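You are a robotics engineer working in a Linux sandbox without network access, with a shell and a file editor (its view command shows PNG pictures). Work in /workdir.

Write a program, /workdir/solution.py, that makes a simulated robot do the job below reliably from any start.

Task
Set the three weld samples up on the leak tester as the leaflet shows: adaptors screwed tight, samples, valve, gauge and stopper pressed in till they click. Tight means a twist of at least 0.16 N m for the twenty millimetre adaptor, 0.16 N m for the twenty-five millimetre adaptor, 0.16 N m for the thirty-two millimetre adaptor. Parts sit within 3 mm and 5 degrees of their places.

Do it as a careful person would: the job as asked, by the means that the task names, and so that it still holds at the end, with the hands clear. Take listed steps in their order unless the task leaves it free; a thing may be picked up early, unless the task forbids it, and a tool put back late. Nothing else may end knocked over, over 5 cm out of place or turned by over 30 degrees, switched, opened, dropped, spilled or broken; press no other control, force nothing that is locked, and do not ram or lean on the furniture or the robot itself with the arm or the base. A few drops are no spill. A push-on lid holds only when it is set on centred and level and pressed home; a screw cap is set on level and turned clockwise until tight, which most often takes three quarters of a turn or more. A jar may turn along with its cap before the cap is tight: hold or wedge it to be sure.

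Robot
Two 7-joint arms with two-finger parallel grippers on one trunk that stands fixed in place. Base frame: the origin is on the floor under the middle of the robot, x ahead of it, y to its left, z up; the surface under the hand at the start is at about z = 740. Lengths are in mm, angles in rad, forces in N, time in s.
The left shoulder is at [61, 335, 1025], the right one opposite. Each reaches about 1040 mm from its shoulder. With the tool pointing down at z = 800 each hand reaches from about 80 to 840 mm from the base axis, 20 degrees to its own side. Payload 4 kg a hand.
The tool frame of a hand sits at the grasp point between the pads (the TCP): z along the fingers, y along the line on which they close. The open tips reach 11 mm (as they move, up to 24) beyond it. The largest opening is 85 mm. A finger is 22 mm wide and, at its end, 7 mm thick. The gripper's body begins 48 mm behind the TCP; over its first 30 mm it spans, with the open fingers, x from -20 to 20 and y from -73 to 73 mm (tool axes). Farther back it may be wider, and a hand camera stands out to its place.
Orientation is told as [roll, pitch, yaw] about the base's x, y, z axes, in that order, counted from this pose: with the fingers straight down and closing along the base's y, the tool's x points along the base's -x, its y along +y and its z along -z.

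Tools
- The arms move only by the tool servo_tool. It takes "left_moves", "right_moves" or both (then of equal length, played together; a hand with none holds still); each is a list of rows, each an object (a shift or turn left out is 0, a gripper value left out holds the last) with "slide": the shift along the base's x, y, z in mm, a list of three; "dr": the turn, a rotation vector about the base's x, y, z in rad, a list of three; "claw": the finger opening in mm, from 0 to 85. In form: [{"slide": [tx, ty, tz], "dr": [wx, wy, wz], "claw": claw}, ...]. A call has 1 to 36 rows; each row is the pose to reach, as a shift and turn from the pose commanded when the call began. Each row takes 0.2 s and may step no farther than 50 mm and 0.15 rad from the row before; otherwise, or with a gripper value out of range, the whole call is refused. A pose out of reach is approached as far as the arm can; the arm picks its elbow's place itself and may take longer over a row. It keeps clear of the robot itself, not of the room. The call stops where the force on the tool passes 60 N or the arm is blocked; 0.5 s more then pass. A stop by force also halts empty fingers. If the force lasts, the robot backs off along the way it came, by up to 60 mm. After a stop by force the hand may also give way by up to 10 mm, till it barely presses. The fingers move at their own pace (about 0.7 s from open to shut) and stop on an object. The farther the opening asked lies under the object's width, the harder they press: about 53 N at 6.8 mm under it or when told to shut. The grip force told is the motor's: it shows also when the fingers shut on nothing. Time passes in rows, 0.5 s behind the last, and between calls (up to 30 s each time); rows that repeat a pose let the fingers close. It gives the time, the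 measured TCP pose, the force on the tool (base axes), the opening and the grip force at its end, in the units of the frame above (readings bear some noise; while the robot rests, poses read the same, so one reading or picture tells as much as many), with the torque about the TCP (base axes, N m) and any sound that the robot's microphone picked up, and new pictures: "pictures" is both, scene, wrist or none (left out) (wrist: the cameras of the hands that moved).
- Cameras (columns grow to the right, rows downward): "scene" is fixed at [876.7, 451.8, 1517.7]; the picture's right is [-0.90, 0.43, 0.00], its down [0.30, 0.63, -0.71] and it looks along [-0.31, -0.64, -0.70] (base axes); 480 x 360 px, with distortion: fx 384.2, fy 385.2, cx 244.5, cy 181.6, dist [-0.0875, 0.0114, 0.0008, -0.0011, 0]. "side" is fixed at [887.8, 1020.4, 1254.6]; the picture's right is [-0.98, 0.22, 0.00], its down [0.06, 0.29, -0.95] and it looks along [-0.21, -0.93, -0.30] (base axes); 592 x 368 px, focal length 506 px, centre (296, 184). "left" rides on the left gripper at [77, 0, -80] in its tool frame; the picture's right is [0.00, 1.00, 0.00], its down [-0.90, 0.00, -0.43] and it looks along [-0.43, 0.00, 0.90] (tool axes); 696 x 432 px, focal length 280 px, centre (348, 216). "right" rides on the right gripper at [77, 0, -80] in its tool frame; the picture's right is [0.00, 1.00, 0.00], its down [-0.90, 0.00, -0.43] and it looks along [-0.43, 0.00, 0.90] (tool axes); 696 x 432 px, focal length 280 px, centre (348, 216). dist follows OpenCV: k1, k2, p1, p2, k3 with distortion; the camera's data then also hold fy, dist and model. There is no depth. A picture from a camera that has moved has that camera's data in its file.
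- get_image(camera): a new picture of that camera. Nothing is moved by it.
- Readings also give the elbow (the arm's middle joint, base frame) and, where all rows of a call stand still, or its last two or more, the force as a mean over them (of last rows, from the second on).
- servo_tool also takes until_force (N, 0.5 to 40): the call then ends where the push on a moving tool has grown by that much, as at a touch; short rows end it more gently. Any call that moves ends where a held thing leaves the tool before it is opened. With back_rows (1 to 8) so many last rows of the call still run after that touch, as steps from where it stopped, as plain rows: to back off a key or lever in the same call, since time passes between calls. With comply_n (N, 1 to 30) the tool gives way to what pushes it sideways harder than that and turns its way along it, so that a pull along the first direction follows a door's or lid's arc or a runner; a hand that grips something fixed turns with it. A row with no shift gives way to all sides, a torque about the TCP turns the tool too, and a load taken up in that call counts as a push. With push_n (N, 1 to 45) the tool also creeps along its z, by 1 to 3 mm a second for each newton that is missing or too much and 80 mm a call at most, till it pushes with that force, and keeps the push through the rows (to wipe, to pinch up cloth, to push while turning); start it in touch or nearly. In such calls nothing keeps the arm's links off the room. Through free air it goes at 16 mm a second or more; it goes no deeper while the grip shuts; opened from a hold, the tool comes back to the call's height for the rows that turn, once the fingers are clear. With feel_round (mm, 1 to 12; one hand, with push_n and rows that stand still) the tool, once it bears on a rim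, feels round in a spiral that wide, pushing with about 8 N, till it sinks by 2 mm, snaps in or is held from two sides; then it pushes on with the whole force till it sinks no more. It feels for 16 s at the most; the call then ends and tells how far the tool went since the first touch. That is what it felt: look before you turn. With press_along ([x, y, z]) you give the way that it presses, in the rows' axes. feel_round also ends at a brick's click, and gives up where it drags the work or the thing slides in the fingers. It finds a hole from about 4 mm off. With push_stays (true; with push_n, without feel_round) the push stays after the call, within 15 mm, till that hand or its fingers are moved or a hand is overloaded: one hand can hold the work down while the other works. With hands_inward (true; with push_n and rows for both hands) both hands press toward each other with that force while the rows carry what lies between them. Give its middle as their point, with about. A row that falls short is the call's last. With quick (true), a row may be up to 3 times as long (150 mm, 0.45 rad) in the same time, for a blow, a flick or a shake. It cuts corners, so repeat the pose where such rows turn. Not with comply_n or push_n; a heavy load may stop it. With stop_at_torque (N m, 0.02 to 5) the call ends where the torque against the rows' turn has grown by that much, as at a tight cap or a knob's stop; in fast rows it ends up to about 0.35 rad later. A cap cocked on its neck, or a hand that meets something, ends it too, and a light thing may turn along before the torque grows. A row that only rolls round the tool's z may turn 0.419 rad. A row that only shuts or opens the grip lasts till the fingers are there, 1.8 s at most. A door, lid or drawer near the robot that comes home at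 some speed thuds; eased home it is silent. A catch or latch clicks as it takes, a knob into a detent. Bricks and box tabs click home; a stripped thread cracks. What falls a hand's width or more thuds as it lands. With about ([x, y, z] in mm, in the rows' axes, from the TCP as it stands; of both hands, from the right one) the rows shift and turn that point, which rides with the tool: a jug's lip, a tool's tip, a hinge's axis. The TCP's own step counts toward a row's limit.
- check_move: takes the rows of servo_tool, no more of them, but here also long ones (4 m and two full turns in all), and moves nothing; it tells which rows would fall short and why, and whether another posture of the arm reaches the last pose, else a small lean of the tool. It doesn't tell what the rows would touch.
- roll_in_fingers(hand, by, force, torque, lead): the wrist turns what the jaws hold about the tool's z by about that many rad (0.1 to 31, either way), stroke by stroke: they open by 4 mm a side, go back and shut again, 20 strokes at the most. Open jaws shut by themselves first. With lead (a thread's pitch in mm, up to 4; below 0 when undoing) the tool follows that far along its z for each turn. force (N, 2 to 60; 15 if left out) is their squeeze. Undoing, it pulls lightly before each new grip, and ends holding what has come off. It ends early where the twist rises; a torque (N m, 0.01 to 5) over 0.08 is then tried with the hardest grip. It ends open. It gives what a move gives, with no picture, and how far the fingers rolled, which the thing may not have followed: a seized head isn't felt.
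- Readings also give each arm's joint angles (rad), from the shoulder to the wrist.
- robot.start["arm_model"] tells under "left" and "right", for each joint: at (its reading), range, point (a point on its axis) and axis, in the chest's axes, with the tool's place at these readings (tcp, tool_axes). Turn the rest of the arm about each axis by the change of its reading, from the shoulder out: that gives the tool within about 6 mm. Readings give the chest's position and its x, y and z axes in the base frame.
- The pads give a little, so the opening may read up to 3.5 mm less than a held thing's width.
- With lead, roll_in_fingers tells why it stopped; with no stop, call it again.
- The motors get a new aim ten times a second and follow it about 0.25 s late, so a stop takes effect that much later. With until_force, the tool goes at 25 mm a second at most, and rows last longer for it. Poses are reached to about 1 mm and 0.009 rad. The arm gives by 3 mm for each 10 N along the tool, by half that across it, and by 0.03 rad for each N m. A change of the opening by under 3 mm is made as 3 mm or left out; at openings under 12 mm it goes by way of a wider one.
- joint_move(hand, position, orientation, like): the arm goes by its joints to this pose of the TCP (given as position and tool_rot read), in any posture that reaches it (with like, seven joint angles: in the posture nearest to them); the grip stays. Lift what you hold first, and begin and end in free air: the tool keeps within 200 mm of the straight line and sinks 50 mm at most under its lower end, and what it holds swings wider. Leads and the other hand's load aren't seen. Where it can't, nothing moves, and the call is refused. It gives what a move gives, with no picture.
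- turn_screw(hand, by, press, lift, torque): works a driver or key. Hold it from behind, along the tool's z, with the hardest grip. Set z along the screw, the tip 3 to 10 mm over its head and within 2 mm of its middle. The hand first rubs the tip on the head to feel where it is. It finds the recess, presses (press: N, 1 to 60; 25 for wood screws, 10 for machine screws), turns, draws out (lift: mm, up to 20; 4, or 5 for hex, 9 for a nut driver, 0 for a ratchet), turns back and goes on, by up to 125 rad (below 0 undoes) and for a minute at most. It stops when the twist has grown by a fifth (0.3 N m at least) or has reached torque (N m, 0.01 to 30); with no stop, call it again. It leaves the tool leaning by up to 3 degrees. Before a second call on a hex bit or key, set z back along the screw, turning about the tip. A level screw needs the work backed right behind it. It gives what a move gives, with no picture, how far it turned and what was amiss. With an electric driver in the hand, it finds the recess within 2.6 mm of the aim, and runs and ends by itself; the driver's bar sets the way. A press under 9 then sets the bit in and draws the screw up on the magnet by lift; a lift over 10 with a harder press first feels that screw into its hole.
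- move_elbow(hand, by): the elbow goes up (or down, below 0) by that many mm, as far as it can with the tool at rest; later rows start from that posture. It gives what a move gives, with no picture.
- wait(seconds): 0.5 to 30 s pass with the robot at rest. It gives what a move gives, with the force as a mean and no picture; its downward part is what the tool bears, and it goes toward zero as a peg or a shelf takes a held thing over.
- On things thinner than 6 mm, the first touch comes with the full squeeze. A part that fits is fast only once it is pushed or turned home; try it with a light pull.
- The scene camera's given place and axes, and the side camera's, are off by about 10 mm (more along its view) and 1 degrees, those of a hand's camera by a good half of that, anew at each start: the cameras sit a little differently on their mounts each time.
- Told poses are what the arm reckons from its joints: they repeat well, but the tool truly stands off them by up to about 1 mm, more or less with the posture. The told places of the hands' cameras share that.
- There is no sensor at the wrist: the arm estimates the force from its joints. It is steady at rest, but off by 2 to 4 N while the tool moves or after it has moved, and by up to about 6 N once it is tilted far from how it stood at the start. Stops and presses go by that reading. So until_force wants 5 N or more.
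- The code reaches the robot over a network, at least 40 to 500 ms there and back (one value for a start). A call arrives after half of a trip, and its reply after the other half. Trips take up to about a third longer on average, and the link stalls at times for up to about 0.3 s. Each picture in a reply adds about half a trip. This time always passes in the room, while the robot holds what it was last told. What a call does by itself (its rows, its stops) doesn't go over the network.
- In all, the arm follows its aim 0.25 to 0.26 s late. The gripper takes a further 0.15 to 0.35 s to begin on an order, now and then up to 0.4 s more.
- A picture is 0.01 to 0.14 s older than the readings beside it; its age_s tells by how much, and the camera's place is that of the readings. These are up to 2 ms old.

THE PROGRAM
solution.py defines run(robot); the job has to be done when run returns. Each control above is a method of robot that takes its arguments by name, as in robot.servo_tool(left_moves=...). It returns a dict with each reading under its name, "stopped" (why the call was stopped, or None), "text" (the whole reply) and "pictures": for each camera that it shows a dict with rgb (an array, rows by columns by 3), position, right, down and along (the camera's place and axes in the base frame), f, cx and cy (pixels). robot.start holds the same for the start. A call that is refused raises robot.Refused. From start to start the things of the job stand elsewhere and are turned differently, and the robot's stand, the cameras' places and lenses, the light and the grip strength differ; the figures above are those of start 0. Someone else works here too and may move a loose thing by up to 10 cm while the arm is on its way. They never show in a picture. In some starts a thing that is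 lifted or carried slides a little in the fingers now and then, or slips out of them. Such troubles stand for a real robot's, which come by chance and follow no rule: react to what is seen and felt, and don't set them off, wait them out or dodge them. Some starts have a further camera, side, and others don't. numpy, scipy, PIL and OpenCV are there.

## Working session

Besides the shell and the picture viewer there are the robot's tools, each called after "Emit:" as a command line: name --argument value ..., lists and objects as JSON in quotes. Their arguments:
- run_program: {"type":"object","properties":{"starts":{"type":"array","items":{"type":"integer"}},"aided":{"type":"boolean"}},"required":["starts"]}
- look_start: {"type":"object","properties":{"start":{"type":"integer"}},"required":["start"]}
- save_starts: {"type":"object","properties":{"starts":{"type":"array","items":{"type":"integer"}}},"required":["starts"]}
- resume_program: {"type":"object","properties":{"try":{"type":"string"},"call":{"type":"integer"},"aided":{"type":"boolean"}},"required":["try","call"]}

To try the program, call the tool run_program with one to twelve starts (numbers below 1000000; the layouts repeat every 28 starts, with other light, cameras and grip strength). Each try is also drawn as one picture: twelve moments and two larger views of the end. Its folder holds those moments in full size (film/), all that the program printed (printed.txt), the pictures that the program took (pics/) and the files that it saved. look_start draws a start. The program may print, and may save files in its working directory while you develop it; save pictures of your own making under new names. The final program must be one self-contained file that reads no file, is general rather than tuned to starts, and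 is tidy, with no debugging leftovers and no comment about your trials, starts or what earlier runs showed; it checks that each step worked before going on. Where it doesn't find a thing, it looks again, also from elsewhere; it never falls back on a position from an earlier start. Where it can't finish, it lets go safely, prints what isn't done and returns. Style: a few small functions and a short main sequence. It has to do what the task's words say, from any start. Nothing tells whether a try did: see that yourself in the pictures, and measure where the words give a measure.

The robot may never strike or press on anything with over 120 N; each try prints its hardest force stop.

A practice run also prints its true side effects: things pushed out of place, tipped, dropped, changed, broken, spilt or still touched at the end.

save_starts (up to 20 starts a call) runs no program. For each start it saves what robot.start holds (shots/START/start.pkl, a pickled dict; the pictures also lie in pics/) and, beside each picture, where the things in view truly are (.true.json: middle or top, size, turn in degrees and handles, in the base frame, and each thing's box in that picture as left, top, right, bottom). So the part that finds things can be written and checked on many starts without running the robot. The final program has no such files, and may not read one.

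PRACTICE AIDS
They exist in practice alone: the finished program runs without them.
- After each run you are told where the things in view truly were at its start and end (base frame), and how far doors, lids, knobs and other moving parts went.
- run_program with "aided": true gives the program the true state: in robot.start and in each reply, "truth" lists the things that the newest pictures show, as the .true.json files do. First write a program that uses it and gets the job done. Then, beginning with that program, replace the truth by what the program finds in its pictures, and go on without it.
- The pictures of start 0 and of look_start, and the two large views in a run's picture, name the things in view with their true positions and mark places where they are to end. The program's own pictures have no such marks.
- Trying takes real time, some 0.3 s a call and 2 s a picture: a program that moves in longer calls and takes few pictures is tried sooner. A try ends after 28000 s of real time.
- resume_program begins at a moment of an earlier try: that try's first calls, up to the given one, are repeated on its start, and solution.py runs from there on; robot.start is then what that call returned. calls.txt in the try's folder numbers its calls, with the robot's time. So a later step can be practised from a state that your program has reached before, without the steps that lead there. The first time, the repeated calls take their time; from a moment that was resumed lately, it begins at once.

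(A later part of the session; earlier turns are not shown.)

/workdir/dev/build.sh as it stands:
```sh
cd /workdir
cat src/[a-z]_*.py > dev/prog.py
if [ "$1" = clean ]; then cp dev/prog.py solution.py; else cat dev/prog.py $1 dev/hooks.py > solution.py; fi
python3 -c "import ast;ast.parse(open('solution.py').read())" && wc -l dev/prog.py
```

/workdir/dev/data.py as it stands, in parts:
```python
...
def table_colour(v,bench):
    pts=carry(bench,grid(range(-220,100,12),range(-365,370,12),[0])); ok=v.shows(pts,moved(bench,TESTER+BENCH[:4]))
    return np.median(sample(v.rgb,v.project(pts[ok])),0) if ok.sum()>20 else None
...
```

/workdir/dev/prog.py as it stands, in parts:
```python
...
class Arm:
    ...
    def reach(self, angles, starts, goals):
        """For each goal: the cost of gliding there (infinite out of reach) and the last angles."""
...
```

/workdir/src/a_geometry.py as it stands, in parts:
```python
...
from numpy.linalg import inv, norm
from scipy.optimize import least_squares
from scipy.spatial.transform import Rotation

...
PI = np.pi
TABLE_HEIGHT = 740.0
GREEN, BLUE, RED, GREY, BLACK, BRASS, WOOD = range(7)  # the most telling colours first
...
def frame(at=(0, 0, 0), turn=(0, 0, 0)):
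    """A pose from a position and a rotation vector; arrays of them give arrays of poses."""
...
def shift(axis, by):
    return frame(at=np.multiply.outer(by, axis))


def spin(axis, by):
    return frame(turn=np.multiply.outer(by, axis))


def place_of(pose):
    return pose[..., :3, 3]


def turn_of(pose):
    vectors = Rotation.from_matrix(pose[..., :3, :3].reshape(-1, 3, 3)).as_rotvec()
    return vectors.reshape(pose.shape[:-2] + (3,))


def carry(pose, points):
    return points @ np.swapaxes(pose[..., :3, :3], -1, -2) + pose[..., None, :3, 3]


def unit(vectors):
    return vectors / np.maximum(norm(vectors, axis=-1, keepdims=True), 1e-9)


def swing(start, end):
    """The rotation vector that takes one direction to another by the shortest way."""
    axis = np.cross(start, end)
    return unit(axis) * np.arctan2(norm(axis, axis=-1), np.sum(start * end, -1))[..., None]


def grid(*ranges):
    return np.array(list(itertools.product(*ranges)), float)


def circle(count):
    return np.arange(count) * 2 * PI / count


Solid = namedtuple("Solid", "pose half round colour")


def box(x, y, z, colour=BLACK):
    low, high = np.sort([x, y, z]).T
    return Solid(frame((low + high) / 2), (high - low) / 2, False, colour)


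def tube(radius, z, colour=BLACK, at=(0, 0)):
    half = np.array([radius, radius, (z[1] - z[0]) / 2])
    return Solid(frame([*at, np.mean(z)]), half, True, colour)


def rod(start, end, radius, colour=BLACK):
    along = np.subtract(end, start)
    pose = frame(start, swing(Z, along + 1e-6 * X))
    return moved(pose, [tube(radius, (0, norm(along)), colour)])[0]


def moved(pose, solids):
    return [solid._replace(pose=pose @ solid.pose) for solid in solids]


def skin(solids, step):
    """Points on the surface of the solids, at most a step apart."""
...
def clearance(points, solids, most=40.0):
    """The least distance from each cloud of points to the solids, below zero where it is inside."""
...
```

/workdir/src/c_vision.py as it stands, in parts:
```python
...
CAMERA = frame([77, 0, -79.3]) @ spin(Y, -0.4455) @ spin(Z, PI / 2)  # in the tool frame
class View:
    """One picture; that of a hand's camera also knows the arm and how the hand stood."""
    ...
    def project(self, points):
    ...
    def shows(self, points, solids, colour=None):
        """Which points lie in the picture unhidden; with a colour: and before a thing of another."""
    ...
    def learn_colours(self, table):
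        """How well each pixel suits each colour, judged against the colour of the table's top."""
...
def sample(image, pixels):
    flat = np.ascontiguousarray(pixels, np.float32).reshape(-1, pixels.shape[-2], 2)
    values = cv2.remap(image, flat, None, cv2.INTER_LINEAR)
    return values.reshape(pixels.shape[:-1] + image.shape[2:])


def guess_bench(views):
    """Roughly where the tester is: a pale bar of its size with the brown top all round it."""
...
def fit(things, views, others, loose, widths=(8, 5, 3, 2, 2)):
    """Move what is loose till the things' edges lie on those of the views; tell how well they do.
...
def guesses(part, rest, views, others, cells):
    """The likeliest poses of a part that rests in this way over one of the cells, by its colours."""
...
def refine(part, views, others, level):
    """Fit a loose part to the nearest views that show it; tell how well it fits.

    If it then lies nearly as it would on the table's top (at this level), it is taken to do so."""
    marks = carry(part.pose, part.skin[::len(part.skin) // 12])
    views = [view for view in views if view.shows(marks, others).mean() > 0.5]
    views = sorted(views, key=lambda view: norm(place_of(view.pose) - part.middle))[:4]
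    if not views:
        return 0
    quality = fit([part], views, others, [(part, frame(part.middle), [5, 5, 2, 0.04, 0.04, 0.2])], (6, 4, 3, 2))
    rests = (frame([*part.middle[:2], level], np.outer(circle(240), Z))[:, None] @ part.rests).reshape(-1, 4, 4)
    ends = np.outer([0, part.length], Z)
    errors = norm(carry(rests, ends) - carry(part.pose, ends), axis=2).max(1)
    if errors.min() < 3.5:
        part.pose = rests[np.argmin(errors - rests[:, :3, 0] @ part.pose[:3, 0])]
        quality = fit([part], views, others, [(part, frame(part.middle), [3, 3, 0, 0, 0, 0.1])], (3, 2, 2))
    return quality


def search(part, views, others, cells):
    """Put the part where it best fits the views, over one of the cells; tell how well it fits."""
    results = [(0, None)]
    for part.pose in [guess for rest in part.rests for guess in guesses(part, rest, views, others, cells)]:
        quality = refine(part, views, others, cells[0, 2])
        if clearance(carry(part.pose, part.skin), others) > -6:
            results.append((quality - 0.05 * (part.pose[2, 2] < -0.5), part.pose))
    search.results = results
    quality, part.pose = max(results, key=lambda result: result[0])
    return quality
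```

```bash
cd /workdir; cp -r src dev/src_v1; python3 - <<'E'
import re
s=open('src/a_geometry.py').read()
s=s.replace("from scipy.optimize import least_squares\n","")
s=s.replace('''def circle(count):
    return np.arange(count) * 2 * PI / count
''','''def circle(count):
    return np.arange(count) * 2 * PI / count


def cheapest(costs, count):
    """The indices of the lowest costs that are finite, in their order."""
    return np.argsort(costs)[:min(count, np.isfinite(costs).sum())]
''')
open('src/a_geometry.py','w').write(s)
s=open('src/c_vision.py').read()
s=s.replace("    search.results = results\n","")
s=s.replace('''    quality = fit([part], views, others, [(part, frame(part.middle), [5, 5, 2, 0.04, 0.04, 0.2])], (6, 4, 3, 2))
''','''    widths = [width for width in (16, 10) if width * norm(place_of(views[0].pose) - part.middle) < 3000]
    loose = (part, frame(part.middle), [5, 5, 2, 0.04, 0.04, 0.2])
    quality = fit([part], views, others, [loose], widths + [6, 4, 3, 2])
''')
s=s.replace('''    results = [(0, None)]
    for part.pose in [guess for rest in part.rests for guess in guesses(part, rest, views, others, cells)]:
''','''    results, starts = [(0, None)], [] if part.pose is None else [part.pose]
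    for part.pose in starts + [guess for rest in part.rests for guess in guesses(part, rest, views, others, cells)]:
''')
open('src/c_vision.py','w').write(s)
E
cat > src/b_models.py <<'E'
# ---------------------------------------------------------------- the hand and its grips

PLAY = 4.0  # between each open finger and the part
LEANS = np.radians([0, 180] + [side * lean for side in (-1, 1)
                               for lean in (8, 16, 30, 40, 50, 60, 75, 90, 105, 120, 135, 150)])


def finger_reach(gap):
    """How far the finger tips stand beyond the tool's point at this opening."""
    return np.sqrt(57.15 ** 2 - (gap / 2 - 5.3) ** 2) - 32.6


def hand_solids(gap, play=0.0):
    """The gripper in its tool frame, with room to open by the play; the fingers' ends come first."""
    tip, inner, outer = finger_reach(gap), gap / 2, gap / 2 + play
    finger = [box((-11, 11), (inner, outer + 6.5), (tip - 37.5, tip)),
              box((-8, 8), (inner + 6.5, outer + 12.5), (tip - 45, tip - 6.5)),
              box((-14, 14), (inner + 2, outer + 31), (tip - 58, tip - 44)),
              box((-19, 19), (0, outer + 31), (-88, tip - 54))]
    return [solid for link in finger for solid in [link] + moved(spin(Z, PI), [link])] + [
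        box((-20, 20), (-42, 42), (-100, -48)), box((-55, 40), (-30, 30), (-125, -85)),
        tube(38, (-170, -100)), tube(46, (-340, -170)), box((62, 98), (-16, 16), (-140, -82)),
        box((35, 72), (-46, 46), (-168, -138))]


class Grip:
    """The ways to hold a part across one stretch of its axis, as tool poses in the part's frame."""

    def __init__(self, shape, low, high, width, cost=0.0, spins=circle(24)):
        self.width, self.opening = width, width + 2 * PLAY
        hand, tip = hand_solids(width, PLAY), finger_reach(width)
        self.fingers, self.body = skin(hand[:4], 7.5), skin(hand[4:], 22)
        self.open_pads = skin(hand_solids(self.opening)[:2], 7.5)
        height, lean, depth = grid(np.arange(low + 3, high, 6), LEANS, [5, 9, 14]).T
        holds = shift(Z, height) @ spin(Y, PI + lean) @ shift(Z, depth - tip)
        across, _, along = carry(inv(holds), np.outer(np.arange(low, high) + 0.5, Z)).T
        contact = np.sum((abs(across) < 11) & (along < tip - 2) & (along > tip - 36), 0)
        holds, spun = spin(Z, np.array(spins))[:, None] @ holds, spin(Z, spins[0]) @ holds
        free = (clearance(carry(spun, self.fingers), shape) > -0.3) & (clearance(carry(spun, self.body), shape) > 4)
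        costs = cost + np.maximum(1 - contact / 22, 0) + (14 - depth) / 40
        usable = free & (contact >= 7)
        self.holds, self.costs = holds[:, usable].reshape(-1, 4, 4), np.tile(costs[usable], len(spins))


# ---------------------------------------------------------------- the things of the job

class Thing:
    """Solids with a pose in the base frame; the pose is None as long as it isn't known."""

    def __init__(self, name, shape, pose=None):
        self.name, self.shape, self.pose = name, shape, pose

    @property
    def solids(self):
        return [] if self.pose is None else moved(self.pose, self.shape)


class Part(Thing):
    """A loose part. Its z axis runs from the end that is put in to the end that stays on top.

    It goes into its base's mouth (a point in the base's frame) by the given depth."""

    def __init__(self, name, shape, lying, grips, base, mouth, depth):
        super().__init__(name, shape)
        self.base, self.mouth, self.depth, self.done = base, mouth, depth, False
        self.grips = [Grip(shape, *grip) for grip in grips]
        self.skin = skin(shape, 4)
        self.length = self.skin[:, 2].max()
        self.rests = np.array([self.grounded(spin(Y, lean)) for lean in np.radians([0, 180, lying])])

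    def grounded(self, attitude):
        """The attitude, shifted so that the part stands or lies on z = 0 with its middle over 0."""
        pose = attitude @ shift(Z, -self.length / 2)
        return shift(Z, -carry(pose, self.skin)[:, 2].min()) @ pose

    @property
    def middle(self):
        return place_of(self.pose @ shift(Z, self.length / 2))

    @property
    def seat(self):
        """Its upright pose when it is home in its base."""
        return frame(place_of(self.base.pose @ frame(self.mouth)) - self.depth * Z)


class Adaptor(Part):
    def __init__(self, tester, bore, width):
        shape = [tube(width / 2, (0, 28), BRASS), tube(width / 2 - 1, (28, 32), BLUE),
                 tube(bore / 2, (32, 32.1), BRASS)]
        mouth = (0, NIPPLES[bore][0], 43)
        super().__init__(f"{bore} mm adaptor", shape, -90, [(0, 28, width)], tester, mouth, 9)


class Sample(Part):
    def __init__(self, adaptor, bore, length, socket):
        neck = length - socket
        shape = [tube(bore / 2, (0, neck), GREEN), tube(bore / 2 + 4.5, (neck, length), GREEN)]
        grips = [(neck, length, bore + 9), (24, neck, bore, 0.3)]
        super().__init__(f"{bore} mm sample", shape, np.degrees(4.5 / neck) - 90, grips, adaptor, 32 * Z, 18)


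class Valve(Part):
    def __init__(self, sample):
        shape = [tube(9.8, (0, 12), BRASS), tube(14.5, (12, 26), BRASS), tube(8, (26, 44), BRASS),
                 tube(3, (44, 50), BRASS), tube(15, (50, 58), RED)]
        super().__init__("valve", shape, -89, [(12, 26, 29), (50, 58, 30)], sample, sample.length * Z, 11)


class Gauge(Part):
    """Its dial looks along its x axis."""

    def __init__(self, sample):
        case = moved(frame([0, 0, 56], PI / 2 * Y), [tube(25, (-10, 10), GREY)])
        shape = [tube(12.3, (0, 12), BRASS), tube(17, (12, 26), BRASS), tube(6, (26, 31), BRASS)] + case
        grips = [(50, 62, 50, 0, [0, PI]), (42, 70, 20, 0.3, [PI / 2, -PI / 2]), (12, 26, 34, 0.5, [0, PI])]
        super().__init__("gauge", shape, -96, grips, sample, sample.length * Z, 11)


class Stopper(Part):
    def __init__(self, sample):
        shape = [tube(15.8, (0, 12)), tube(20.5, (12, 26)), tube(15, (26, 40))]
        super().__init__("stopper", shape, -90, [(12, 26, 41), (26, 40, 30, 0.2)], sample, sample.length * Z, 11)


# In the tester's frame x points to the wall, y along the tester, and z = 0 is the table's top.
NIPPLES = {20: (90, 6.6), 25: (0, 8.35), 32: (-90, 10.5)}  # bore: place along the tester, radius
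TESTER = [box((-28, 28), (-125, 125), (0, 32), GREY)] + [
    tube(radius, (32, 43), BRASS, at=(0, along)) for along, radius in NIPPLES.values()]
TABLE = [box((-225, 325), (-385, 385), (-30, 0), WOOD)]
FITTINGS = [box((-22, 22), (-150, 150), (0, 7)), box((28, 78), (-7, 7), (0, 23), BLUE),
            box((-125, 75), (217, 273), (0, 17), WOOD), box((-125, 75), (-273, -217), (0, 17), WOOD)]
ROOM = [box((-2000, 2000), (-2000, 2000), (-500, 0)), box((325, 900), (-2000, 2000), (0, 2000))]
UNSEEN = [box((90, 330), (-280, 280), (0, 275)), box((-235, 315), (-380, 380), (0, 100))]
EASEL = frame([-96.5, 0, 4], PI / 6 * Y)
LEAFLET = moved(EASEL, [box((0, 2), (-210, 210), (0, 299), GREY)])
LEAFLET_ROOM = moved(EASEL, [box((-2, 200), (-213, 213), (-10, 305))])
ROBOT = [box((-130, 130), (-450, 450), (690, 760)), tube(70, (0, 1700))]


E
cat > src/d_arm.py <<'E'
# ---------------------------------------------------------------- the arms

JOINT_MARGINS = np.array([0.1, 0.1, 0.9, 0.2, 0.1, 0.06, 0.1])
LEVELS = TABLE_HEIGHT + np.array([0, 100, 130, 160, 200, 250, 330])


class Setback(Exception):
    """A step didn't go as planned."""


def glide(start, end, steps, long_way=0):
    """Poses on a straight line: the tool's axis swings the shortest way, and it rolls about it."""
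    tilt = swing(start[:3, 2], end[:3, 2])
    rest = inv(frame(turn=tilt) @ start) @ end
    roll = np.arctan2(rest[1, 0], rest[0, 0])
    roll -= long_way * np.copysign(2 * PI, roll)
    share = np.linspace(0, 1, steps + 1)[1:]
    poses = spin(tilt, share) @ start @ spin(Z, share * roll)
    poses[:, :3, 3] = place_of(start) + np.outer(share, place_of(end) - place_of(start))
    return poses


def rows_between(start, end, long_way=0, step=45.0):
    """The glide between two poses, cut as finely as the servo's rows have to be."""
    first = glide(start, end, 100, long_way)[0]
    steps = 100 * max(norm(place_of(first) - place_of(start)) / step, norm(turn_of(first @ inv(start))) / 0.13)
    return glide(start, end, int(steps) + 1, long_way)


class Link:
    """The robot, with its newest readings."""

    def __init__(self, robot):
        self.robot, self.reading = robot, robot.start

    def call(self, name, **arguments):
        try:
            self.reading = getattr(self.robot, name)(**arguments)
        except self.robot.Refused as refusal:
            raise Setback(f"{name} was refused: {refusal}")
        return self.reading


class Arm:
    """One arm: its readings, its kinematics and its moves."""

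    def __init__(self, link, side):
        self.link, self.side, self.calibrated = link, side, False
        self.model = {key: np.array(value) for key, value in link.robot.start["arm_model"][side].items()}
        self.chest, self.tool = frame(link.reading["chest position"]), frame(self.model["tcp"])
        self.chest[:3, :3] = np.transpose(link.reading["chest axes"])
        self.tool[:3, :3] = self.model["tool_axes"].T
        joints = carry(self.chest, np.r_[self.model["point"][1::2], [self.model["tcp"]]])
        self.shoulder, self.lengths = joints[0], norm(np.diff(joints, axis=0), axis=1)
        self.mount = Thing("camera mount", [], np.eye(4))

    def read(self, name):
        return np.array(self.link.reading[f"{self.side}_{name}"], float)

    @property
    def pose(self):
        turn = Rotation.from_euler("xyz", self.read("tool_rot")).as_rotvec()
        return frame(self.read("position"), turn) @ spin(Y, PI)

    @property
    def angles(self):
        return self.read("joint angles")

    @property
    def gap(self):
        return float(np.clip(self.read("finger_gap"), 0, 85))

    @property
    def solids(self):
        points = self.forward(self.angles)[1]
        return [rod(points[k], points[k + 2], 55) for k in (1, 3)] + moved(self.pose, hand_solids(self.gap))

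    def forward(self, angles):
        """The tool's pose, and each joint's point and axis, at these angles."""
        points, axes = self.model["point"], unit(self.model["axis"])
        turns = frame(points, (angles - self.model["at"])[:, None] * axes) @ frame(-points)
        links = np.array(list(itertools.accumulate(turns, np.matmul, initial=self.chest))[1:])
        return links[-1] @ self.tool, carry(links, points[:, None])[:, 0], (links[:, :3, :3] @ axes[..., None])[..., 0]

    def strain(self, tools):
        """How awkward the tool poses are with the elbow up; infinite where they are out of reach."""
        upper, fore, hand = self.lengths
        wrist = place_of(tools) - hand * tools[:, :3, 2] - self.shoulder
        far, along = norm(wrist, axis=1, keepdims=True), unit(wrist)
        ahead = np.minimum((far ** 2 + upper ** 2 - fore ** 2) / (2 * far), upper)
        elbow = ahead * along + np.sqrt(np.maximum(upper ** 2 - ahead ** 2, 0)) * unit(Z - along * along[:, 2:])
        bend = np.arccos(np.clip(np.sum(unit(wrist - elbow) * tools[:, :3, 2], 1), -1, 1))
        slack, stoop = upper + fore - far[:, 0], np.sum(elbow[:, :2] * unit(wrist[:, :2]), 1)
        excess = [(50 - slack) / 50, (slack - 350) / 100, 2 * (bend - 1.6), 3 * (0.4 - bend), (100 - stoop) / 100]
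        return np.where((slack > 8) & (slack < 450) & (bend < 1.95), np.maximum(excess, 0).sum(0), np.inf)

    def follow(self, angles, path, obstacles):
        """The joint angles as the servo leads the tool along the path, as far as the arm gets."""
        low = np.minimum(self.model["range"][:, 0] + JOINT_MARGINS, angles - 0.03)
        high = np.maximum(self.model["range"][:, 1] - JOINT_MARGINS, angles + 0.03)
        (tool, points, axes), trace, forearms = self.forward(angles), [], []
        for goal in path:
            jacobian = np.c_[np.cross(axes, place_of(tool) - points) / 1000, axes]
            error = np.r_[(place_of(goal) - place_of(tool)) / 1000, turn_of(goal @ inv(tool))]
            change = jacobian @ np.linalg.solve(jacobian.T @ jacobian + 2e-5 * np.eye(6), error)
            angles = angles + change
            if abs(change).max() > 0.7 or (angles < low).any() or (angles > high).any():
                break
            tool, points, axes = self.forward(angles)
            trace.append(angles)
            forearms.append(np.linspace(points[3], points[5], 6))
        return trace and trace[:np.cumprod(clearance(np.array(forearms), obstacles, 70) > 65).sum()]

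    def route(self, start, angles, goal, obstacles, body):
        """The lowest free way for the body (points in the tool frame) and the last angles, or None."""
        for long_way in (0, 1):
            for level in LEVELS:
                up, over = (shift(Z, max(level - pose[2, 3], 0)) @ pose for pose in (start, goal))
                across = rows_between(up, over, long_way)
                if clearance(carry(glide(up, over, 2 * len(across), long_way), body), obstacles, 20).min() < 20:
                    continue
                path = np.r_[[start], rows_between(start, up), [up], across, [over], rows_between(over, goal)]
                trace = self.follow(angles, path, obstacles)
                if len(trace) == len(path):
                    return path[1:], trace[-1]
                break
        return None

    def servo(self, rows, **options):
        return self.link.call("servo_tool", **{f"{self.side}_moves": rows}, **options)

    def play(self, path, claw=None, **options):
        """Lead the tool along the path in one call."""
        start, fingers = self.pose, {} if claw is None else {"claw": claw}
        return self.servo([{"slide": (place_of(pose) - place_of(start)).tolist(),
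                            "dr": turn_of(pose @ inv(start)).tolist(), **fingers} for pose in path], **options)

    def move(self, goal, **options):
        return self.play(rows_between(self.pose, goal), **options)

    def run(self, path, claw=None):
        """Play a path through free air, and make sure that the tool gets to its end."""
        for piece in np.array_split(path, (len(path) + 19) // 20):
            stopped = self.play(piece, claw)["stopped"]
            if stopped or norm(place_of(self.pose) - place_of(piece[-1])) > 8:
                raise Setback(f"the {self.side} hand fell short: {stopped}")

    def raise_elbow(self):
        if abs(self.angles[2]) > 0.8:
            self.link.call("move_elbow", hand=self.side, by=150)


E
cat > src/e_cell.py <<'E'
# ---------------------------------------------------------------- the bench as it is known

SURVEY = np.array([[-80, -220, 0], [80, -220, 0], [50, 0, 0], [80, 220, 0], [-80, 220, 0], [-100, 0, 0]])
OPEN_HAND = skin(hand_solids(85), 22)
DEGREE = PI / 180


class Cell:
    """The robot at its bench, and what is known of the things there."""

    def __init__(self, robot):
        self.link = Link(robot)
        self.arms = [Arm(self.link, side) for side in ("left", "right")]
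        views = [View(robot.start["pictures"][name]) for name in ("scene", "left", "right")]
        self.tester, self.leaflet = Thing("tester", TESTER, guess_bench(views)), Thing("leaflet", LEAFLET)
        adaptors = [Adaptor(self.tester, *sizes) for sizes in ((32, 46), (25, 39), (20, 34))]
        samples = [Sample(*sizes) for sizes in zip(adaptors, (32, 25, 20), (90, 96, 84), (34, 33, 32))]
        tops = [Valve(samples[2]), Gauge(samples[1]), Stopper(samples[0])]
        self.steps, self.parts = [adaptors, samples, tops], samples + adaptors + tops
        self.arm, self.table_colour = None, {}

    def things(self, *without):
        things = [thing for thing in [self.tester] + self.parts if thing not in without]
        return moved(self.tester.pose, FITTINGS) + [solid for thing in things for solid in thing.solids]

    def scenery(self, *without):
        """What a camera may see."""
        return self.things(*without) + moved(self.tester.pose, TABLE) + self.leaflet.solids

    def obstacles(self, *without):
        """What the hands have to keep off, apart from each other."""
        leaflet = [] if self.leaflet.pose is None else moved(self.leaflet.pose, LEAFLET_ROOM)
        return self.things(*without) + moved(self.tester.pose, ROOM) + leaflet + ROBOT

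    def other(self, arm):
        return self.arms[arm is self.arms[0]]

    def wander(self, arm, goals, costs):
        """Take the open hand to the best of the goals, high over the table; tell whether it got there."""
        arm.raise_elbow()
        obstacles = self.obstacles() + moved(self.tester.pose, UNSEEN) + self.other(arm).solids
        costs = costs + arm.strain(goals) + 0.15 * norm(turn_of(goals @ inv(arm.pose)), axis=1)
        costs[clearance(carry(goals, OPEN_HAND), obstacles, 25) < 25] = np.inf
        for goal in goals[cheapest(costs, 30)]:
            way = arm.route(arm.pose, arm.angles, goal, obstacles, OPEN_HAND)
            if way:
                arm.run(way[0], 85)
                return True
        return False

    def park(self, arm):
        """Take the hand out to its own side."""
        bearing, roll = grid([0.6, 0.9, 1.2], circle(8)).T
        spots = frame(arm.shoulder) @ spin(Z, np.sign(arm.shoulder[1]) * bearing) @ frame([430, 0, 20])
        if not self.wander(arm, spots @ spin(Z, roll) @ spin(Y, PI), abs(bearing - 0.9)):
            raise Setback(f"the {arm.side} hand has no way aside")

    def work_with(self, arm):
        if arm is not self.arm:
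            self.park(self.other(arm))
            self.arm = arm

    def photo(self, arm):
        view = View(arm.servo([{}], pictures="wrist")["pictures"][arm.side], arm)
        spots = carry(self.tester.pose, grid(range(-220, 100, 12), range(-365, 370, 12), [0]))
        spots = spots[view.shows(spots, self.things())]
        if len(spots) > 20:
            self.table_colour[arm] = np.median(sample(view.rgb, view.project(spots)), 0)
        view.learn_colours(self.table_colour.get(arm, np.full(3, 128)))
        return view

    def look(self, arm, targets, distance, earlier=()):
        """Pictures of the targets, each from a side that the others don't have."""
        views, (tilt, side, roll) = [], grid([0.05, 0.3, 0.55, 0.8], circle(10), circle(8)).T
        for target in targets:
            cameras = frame(target) @ spin(Z, side) @ spin(Y, PI - tilt) @ spin(Z, roll) @ shift(Z, -distance)
            goals = cameras @ inv(CAMERA)
            costs = np.where(goals[:, 2, 2] < -0.5, 0.5 * tilt, np.inf)
            for view in [*earlier, *views]:
                costs += 0.6 * np.exp(-(norm(turn_of(cameras @ inv(view.told)), axis=1) / 0.8) ** 2)
                costs += 0.6 * np.exp(-(norm(place_of(cameras) - place_of(view.told), axis=1) / 120) ** 2)
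            if self.wander(arm, goals, costs):
                views.append(self.photo(arm))
        return views

    def calibrate(self, arm, views):
        """Fit the tester, the leaflet and the way the arm's camera sits on its mount to the views."""
        tester, leaflet, others = self.tester, self.leaflet, self.things(self.tester)
        mount = (arm.mount, np.eye(4), [4, 4, 8] + 3 * [DEGREE / 2])
        if leaflet.pose is None:
            fit([tester], views, [], [(tester, tester.pose, [20, 20, 0, 0, 0, 8 * DEGREE])], (25, 20, 12, 8))
        fit([tester], views, others, [(tester, tester.pose, [10, 10, 0, 0, 0, 3 * DEGREE]), mount], (12, 8, 6, 4, 3))
        leaflet.pose = tester.pose @ shift(X, 212)
        loose = (leaflet, leaflet.pose, [25, 40, 0, 0, 0, 5 * DEGREE])
        fit([leaflet], views, self.things(), [loose], (40, 30, 20, 12, 8, 4, 2))
        bench = Thing("bench", TESTER + TABLE, tester.pose)
        loose = (bench, bench.pose, [3, 3, 0.1, 0, 0, DEGREE])
        quality = fit([bench], views, others + leaflet.solids, [loose, mount], (4, 3, 2, 2))
        tester.pose, arm.calibrated = bench.pose, quality > 0.3
        print("calibrated", arm.side, len(views), round(quality, 2))  # DEV
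        if not arm.calibrated:
            raise Setback("the tester isn't where it seemed to be")

    def table_cells(self):
        return carry(self.tester.pose, grid(range(-235, 330, 5), range(-395, 400, 5), [0]))

    def survey(self, arm):
        """Look the whole table over and find the parts that are still loose."""
        self.work_with(arm)
        views = self.look(arm, carry(self.tester.pose, SURVEY), 420)
        if len(views) < 3:
            raise Setback(f"the {arm.side} hand can't look the table over")
        self.calibrate(arm, views)
        for part in self.parts:
            if not part.done and search(part, views, self.scenery(part), self.table_cells()) < 0.25:
                part.pose = None


E
cat > src/f_plan.py <<'E'
# ---------------------------------------------------------------- planning a part's move

HOVER = 55.0
Move = namedtuple("Move", "cost arm part grip hold goal")


def tilt_cost(downward, steepest=1.65):
    tilt = np.arccos(np.clip(downward, -1, 1))
    return np.where(tilt < steepest, 0.5 * tilt ** 2, np.inf)


def rate(cell, part, grip, poses, holds, costs):
    """Add to the costs (one for each arm) how awkward it is to hold the part so at these poses.

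    Gives the indices of the best ones that leave the hand free to come and go, and their costs."""
    obstacles, tools = cell.obstacles(part), poses @ holds
    costs = costs + np.transpose([arm.strain(tools) for arm in cell.arms])
    index, tightness = np.arange(len(tools)), np.zeros(len(tools))
    for thinning, count in ((13, 15000), (1, 700)):
        index = index[cheapest(costs[index].min(1) + tightness[index], count)]
        if len(index):
            fingers = clearance(carry(tools[index], grip.fingers[::thinning]), obstacles, 7)
            body = clearance(carry(tools[index], grip.body[::thinning]), obstacles, 25)
            lifted = inv(poses[index]) @ shift(Z, np.array([[6], [16], [30]])) @ tools[index]
            own = clearance(carry(lifted, grip.open_pads[::thinning]), part.shape).min(0)
            tightness[index] = (7 - fingers) / 8 + (25 - body) / 30
            index = index[(fingers > 1.5) & (body > 6) & (own > 1.5)]
    return index, costs[index] + tightness[index, None]


def moves(cell, part, grip, goals, goal_costs, steepest):
    """The moves by which this grip can take the part to one of the goals."""
    fingers = grip.holds[:, :3, 2]
    placing = goal_costs + tilt_cost(-fingers @ goals[:, 2, :3].T, steepest)
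    picking = grip.costs + tilt_cost(-fingers @ part.pose[2, :3]) + placing.min(1)
    changing = [0.0 if arm is cell.arm else 0.5 if arm.calibrated else 1.0 for arm in cell.arms]
    poses = np.broadcast_to(part.pose, grip.holds.shape)
    picks, costs = rate(cell, part, grip, poses, grip.holds, picking[:, None] + changing)
    rows, ends = np.nonzero(np.isfinite(placing[picks]))
    holds, extra = grip.holds[picks[rows]], placing[picks[rows], ends] - placing.min(1)[picks[rows]]
    pairs, costs = rate(cell, part, grip, goals[ends], holds, costs[rows] + extra[:, None])
    return [Move(cost, arm, part, grip, holds[pair], goals[ends[pair]])
            for pair, both in zip(pairs, costs) for arm, cost in zip(cell.arms, both) if cost < np.inf]


def laden(move):
    """Points on the hand and the part that it holds, in the tool frame."""
    return np.r_[move.grip.fingers[::3], move.grip.body, carry(inv(move.hold), move.part.skin[::7])]


def plan(cell, part, goals, goal_costs, steepest=1.65):
    """The best move of the part to one of the goals for which an arm has a way, or None."""
    options = [move for grip in part.grips for move in moves(cell, part, grip, goals, goal_costs, steepest)]
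    failed = set()
    for move in sorted(options, key=lambda move: move.cost):
        arm, pick, place = move.arm, part.pose @ move.hold, move.goal @ move.hold
        coming, going = ((arm, *np.round(pose[:3] * [2.5, 2.5, 2.5, 0.01]).flat) for pose in (pick, place))
        if coming in failed or going in failed or len(failed) > 40:
            continue
        way = arm.route(arm.pose, arm.angles, shift(Z, HOVER) @ pick, cell.obstacles(), laden(move))
        if way and arm.route(pick, way[1], place, cell.obstacles(part), laden(move)):
            return move
        failed.add(going if way else coming)
    return None


def plan_fitting(cell, part):
    """The best move of the part straight to its seat."""
    goals = part.seat @ spin(Z, circle(24))
    return plan(cell, part, goals, np.zeros(24), 0.3 if isinstance(part, Adaptor) else 1.65)


E
cat > src/g_job.py <<'E'
def run(robot):
    cell = Cell(robot)
    cell.survey(min(cell.arms, key=lambda arm: norm(arm.shoulder - place_of(cell.tester.pose))))
    import pickle
    pickle.dump((cell.tester.pose, cell.leaflet.pose, [p.pose for p in cell.parts], [a.mount.pose for a in cell.arms], cell.arm.side), open("cell.pkl", "wb"))
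    print([p.name for p in cell.parts if p.pose is None], cell.arm.angles)
E
rm src/e_job.py; tail -c 100 src/c_vision.py | cat -A | tail -3; sh dev/build.sh
```

```text
    return quality$
$
$
874 dev/prog.py
```

Emit:
run_program --starts '[15]' --aided true

```text
start 15: the program ran to its end; ended at 54 s after 19 calls; force stops 0; side effects: none; picture: runs/012_start15/film.png
truly, at the start (base frame, mm): twenty millimetre adaptor middle [425.0, -105.0, 756.0], turned 133.0 degrees; twenty millimetre weld sample middle [427.0, 63.0, 754.0], turned -43.0 degrees; bleed valve middle [346.0, -81.0, 755.0], turned 22.0 degrees; twenty-five millimetre adaptor middle [347.0, 23.0, 756.0], turned 113.0 degrees; twenty-five millimetre weld sample middle [712.0, 235.0, 756.0], turned 172.0 degrees; pressure gauge middle [578.0, -142.0, 755.0], turned 146.0 degrees; thirty-two millimetre adaptor middle [387.0, -191.0, 756.0], turned 63.0 degrees; thirty-two millimetre weld sample middle [600.0, 78.0, 760.0], turned 17.0 degrees; blanking stopper middle [491.0, -197.0, 760.0], turned -80.0 degrees; leaflet middle [742.0, -25.0, 873.0], turned -90.0 degrees
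truly, at the end (base frame, mm): twenty millimetre adaptor middle [425.0, -105.0, 756.0], turned 133.0 degrees; twenty millimetre weld sample middle [427.0, 63.0, 754.0], turned -43.0 degrees; bleed valve middle [346.0, -81.0, 755.0], turned 22.0 degrees; twenty-five millimetre adaptor middle [347.0, 23.0, 756.0], turned 113.0 degrees; twenty-five millimetre weld sample middle [712.0, 235.0, 756.0], turned 172.0 degrees; pressure gauge middle [578.0, -142.0, 755.0], turned 146.0 degrees; thirty-two millimetre adaptor middle [387.0, -191.0, 756.0], turned 63.0 degrees; thirty-two millimetre weld sample middle [600.0, 78.0, 760.0], turned 17.0 degrees; blanking stopper middle [491.0, -197.0, 760.0], turned -80.0 degrees; leaflet middle [742.0, -25.0, 873.0], turned -90.0 degrees
calibrated right 6 0.55
[] [ 0.38  0.46 -0.61  1.34  0.22  1.55  2.79]
real 46 cpu 10 13:15:53
```

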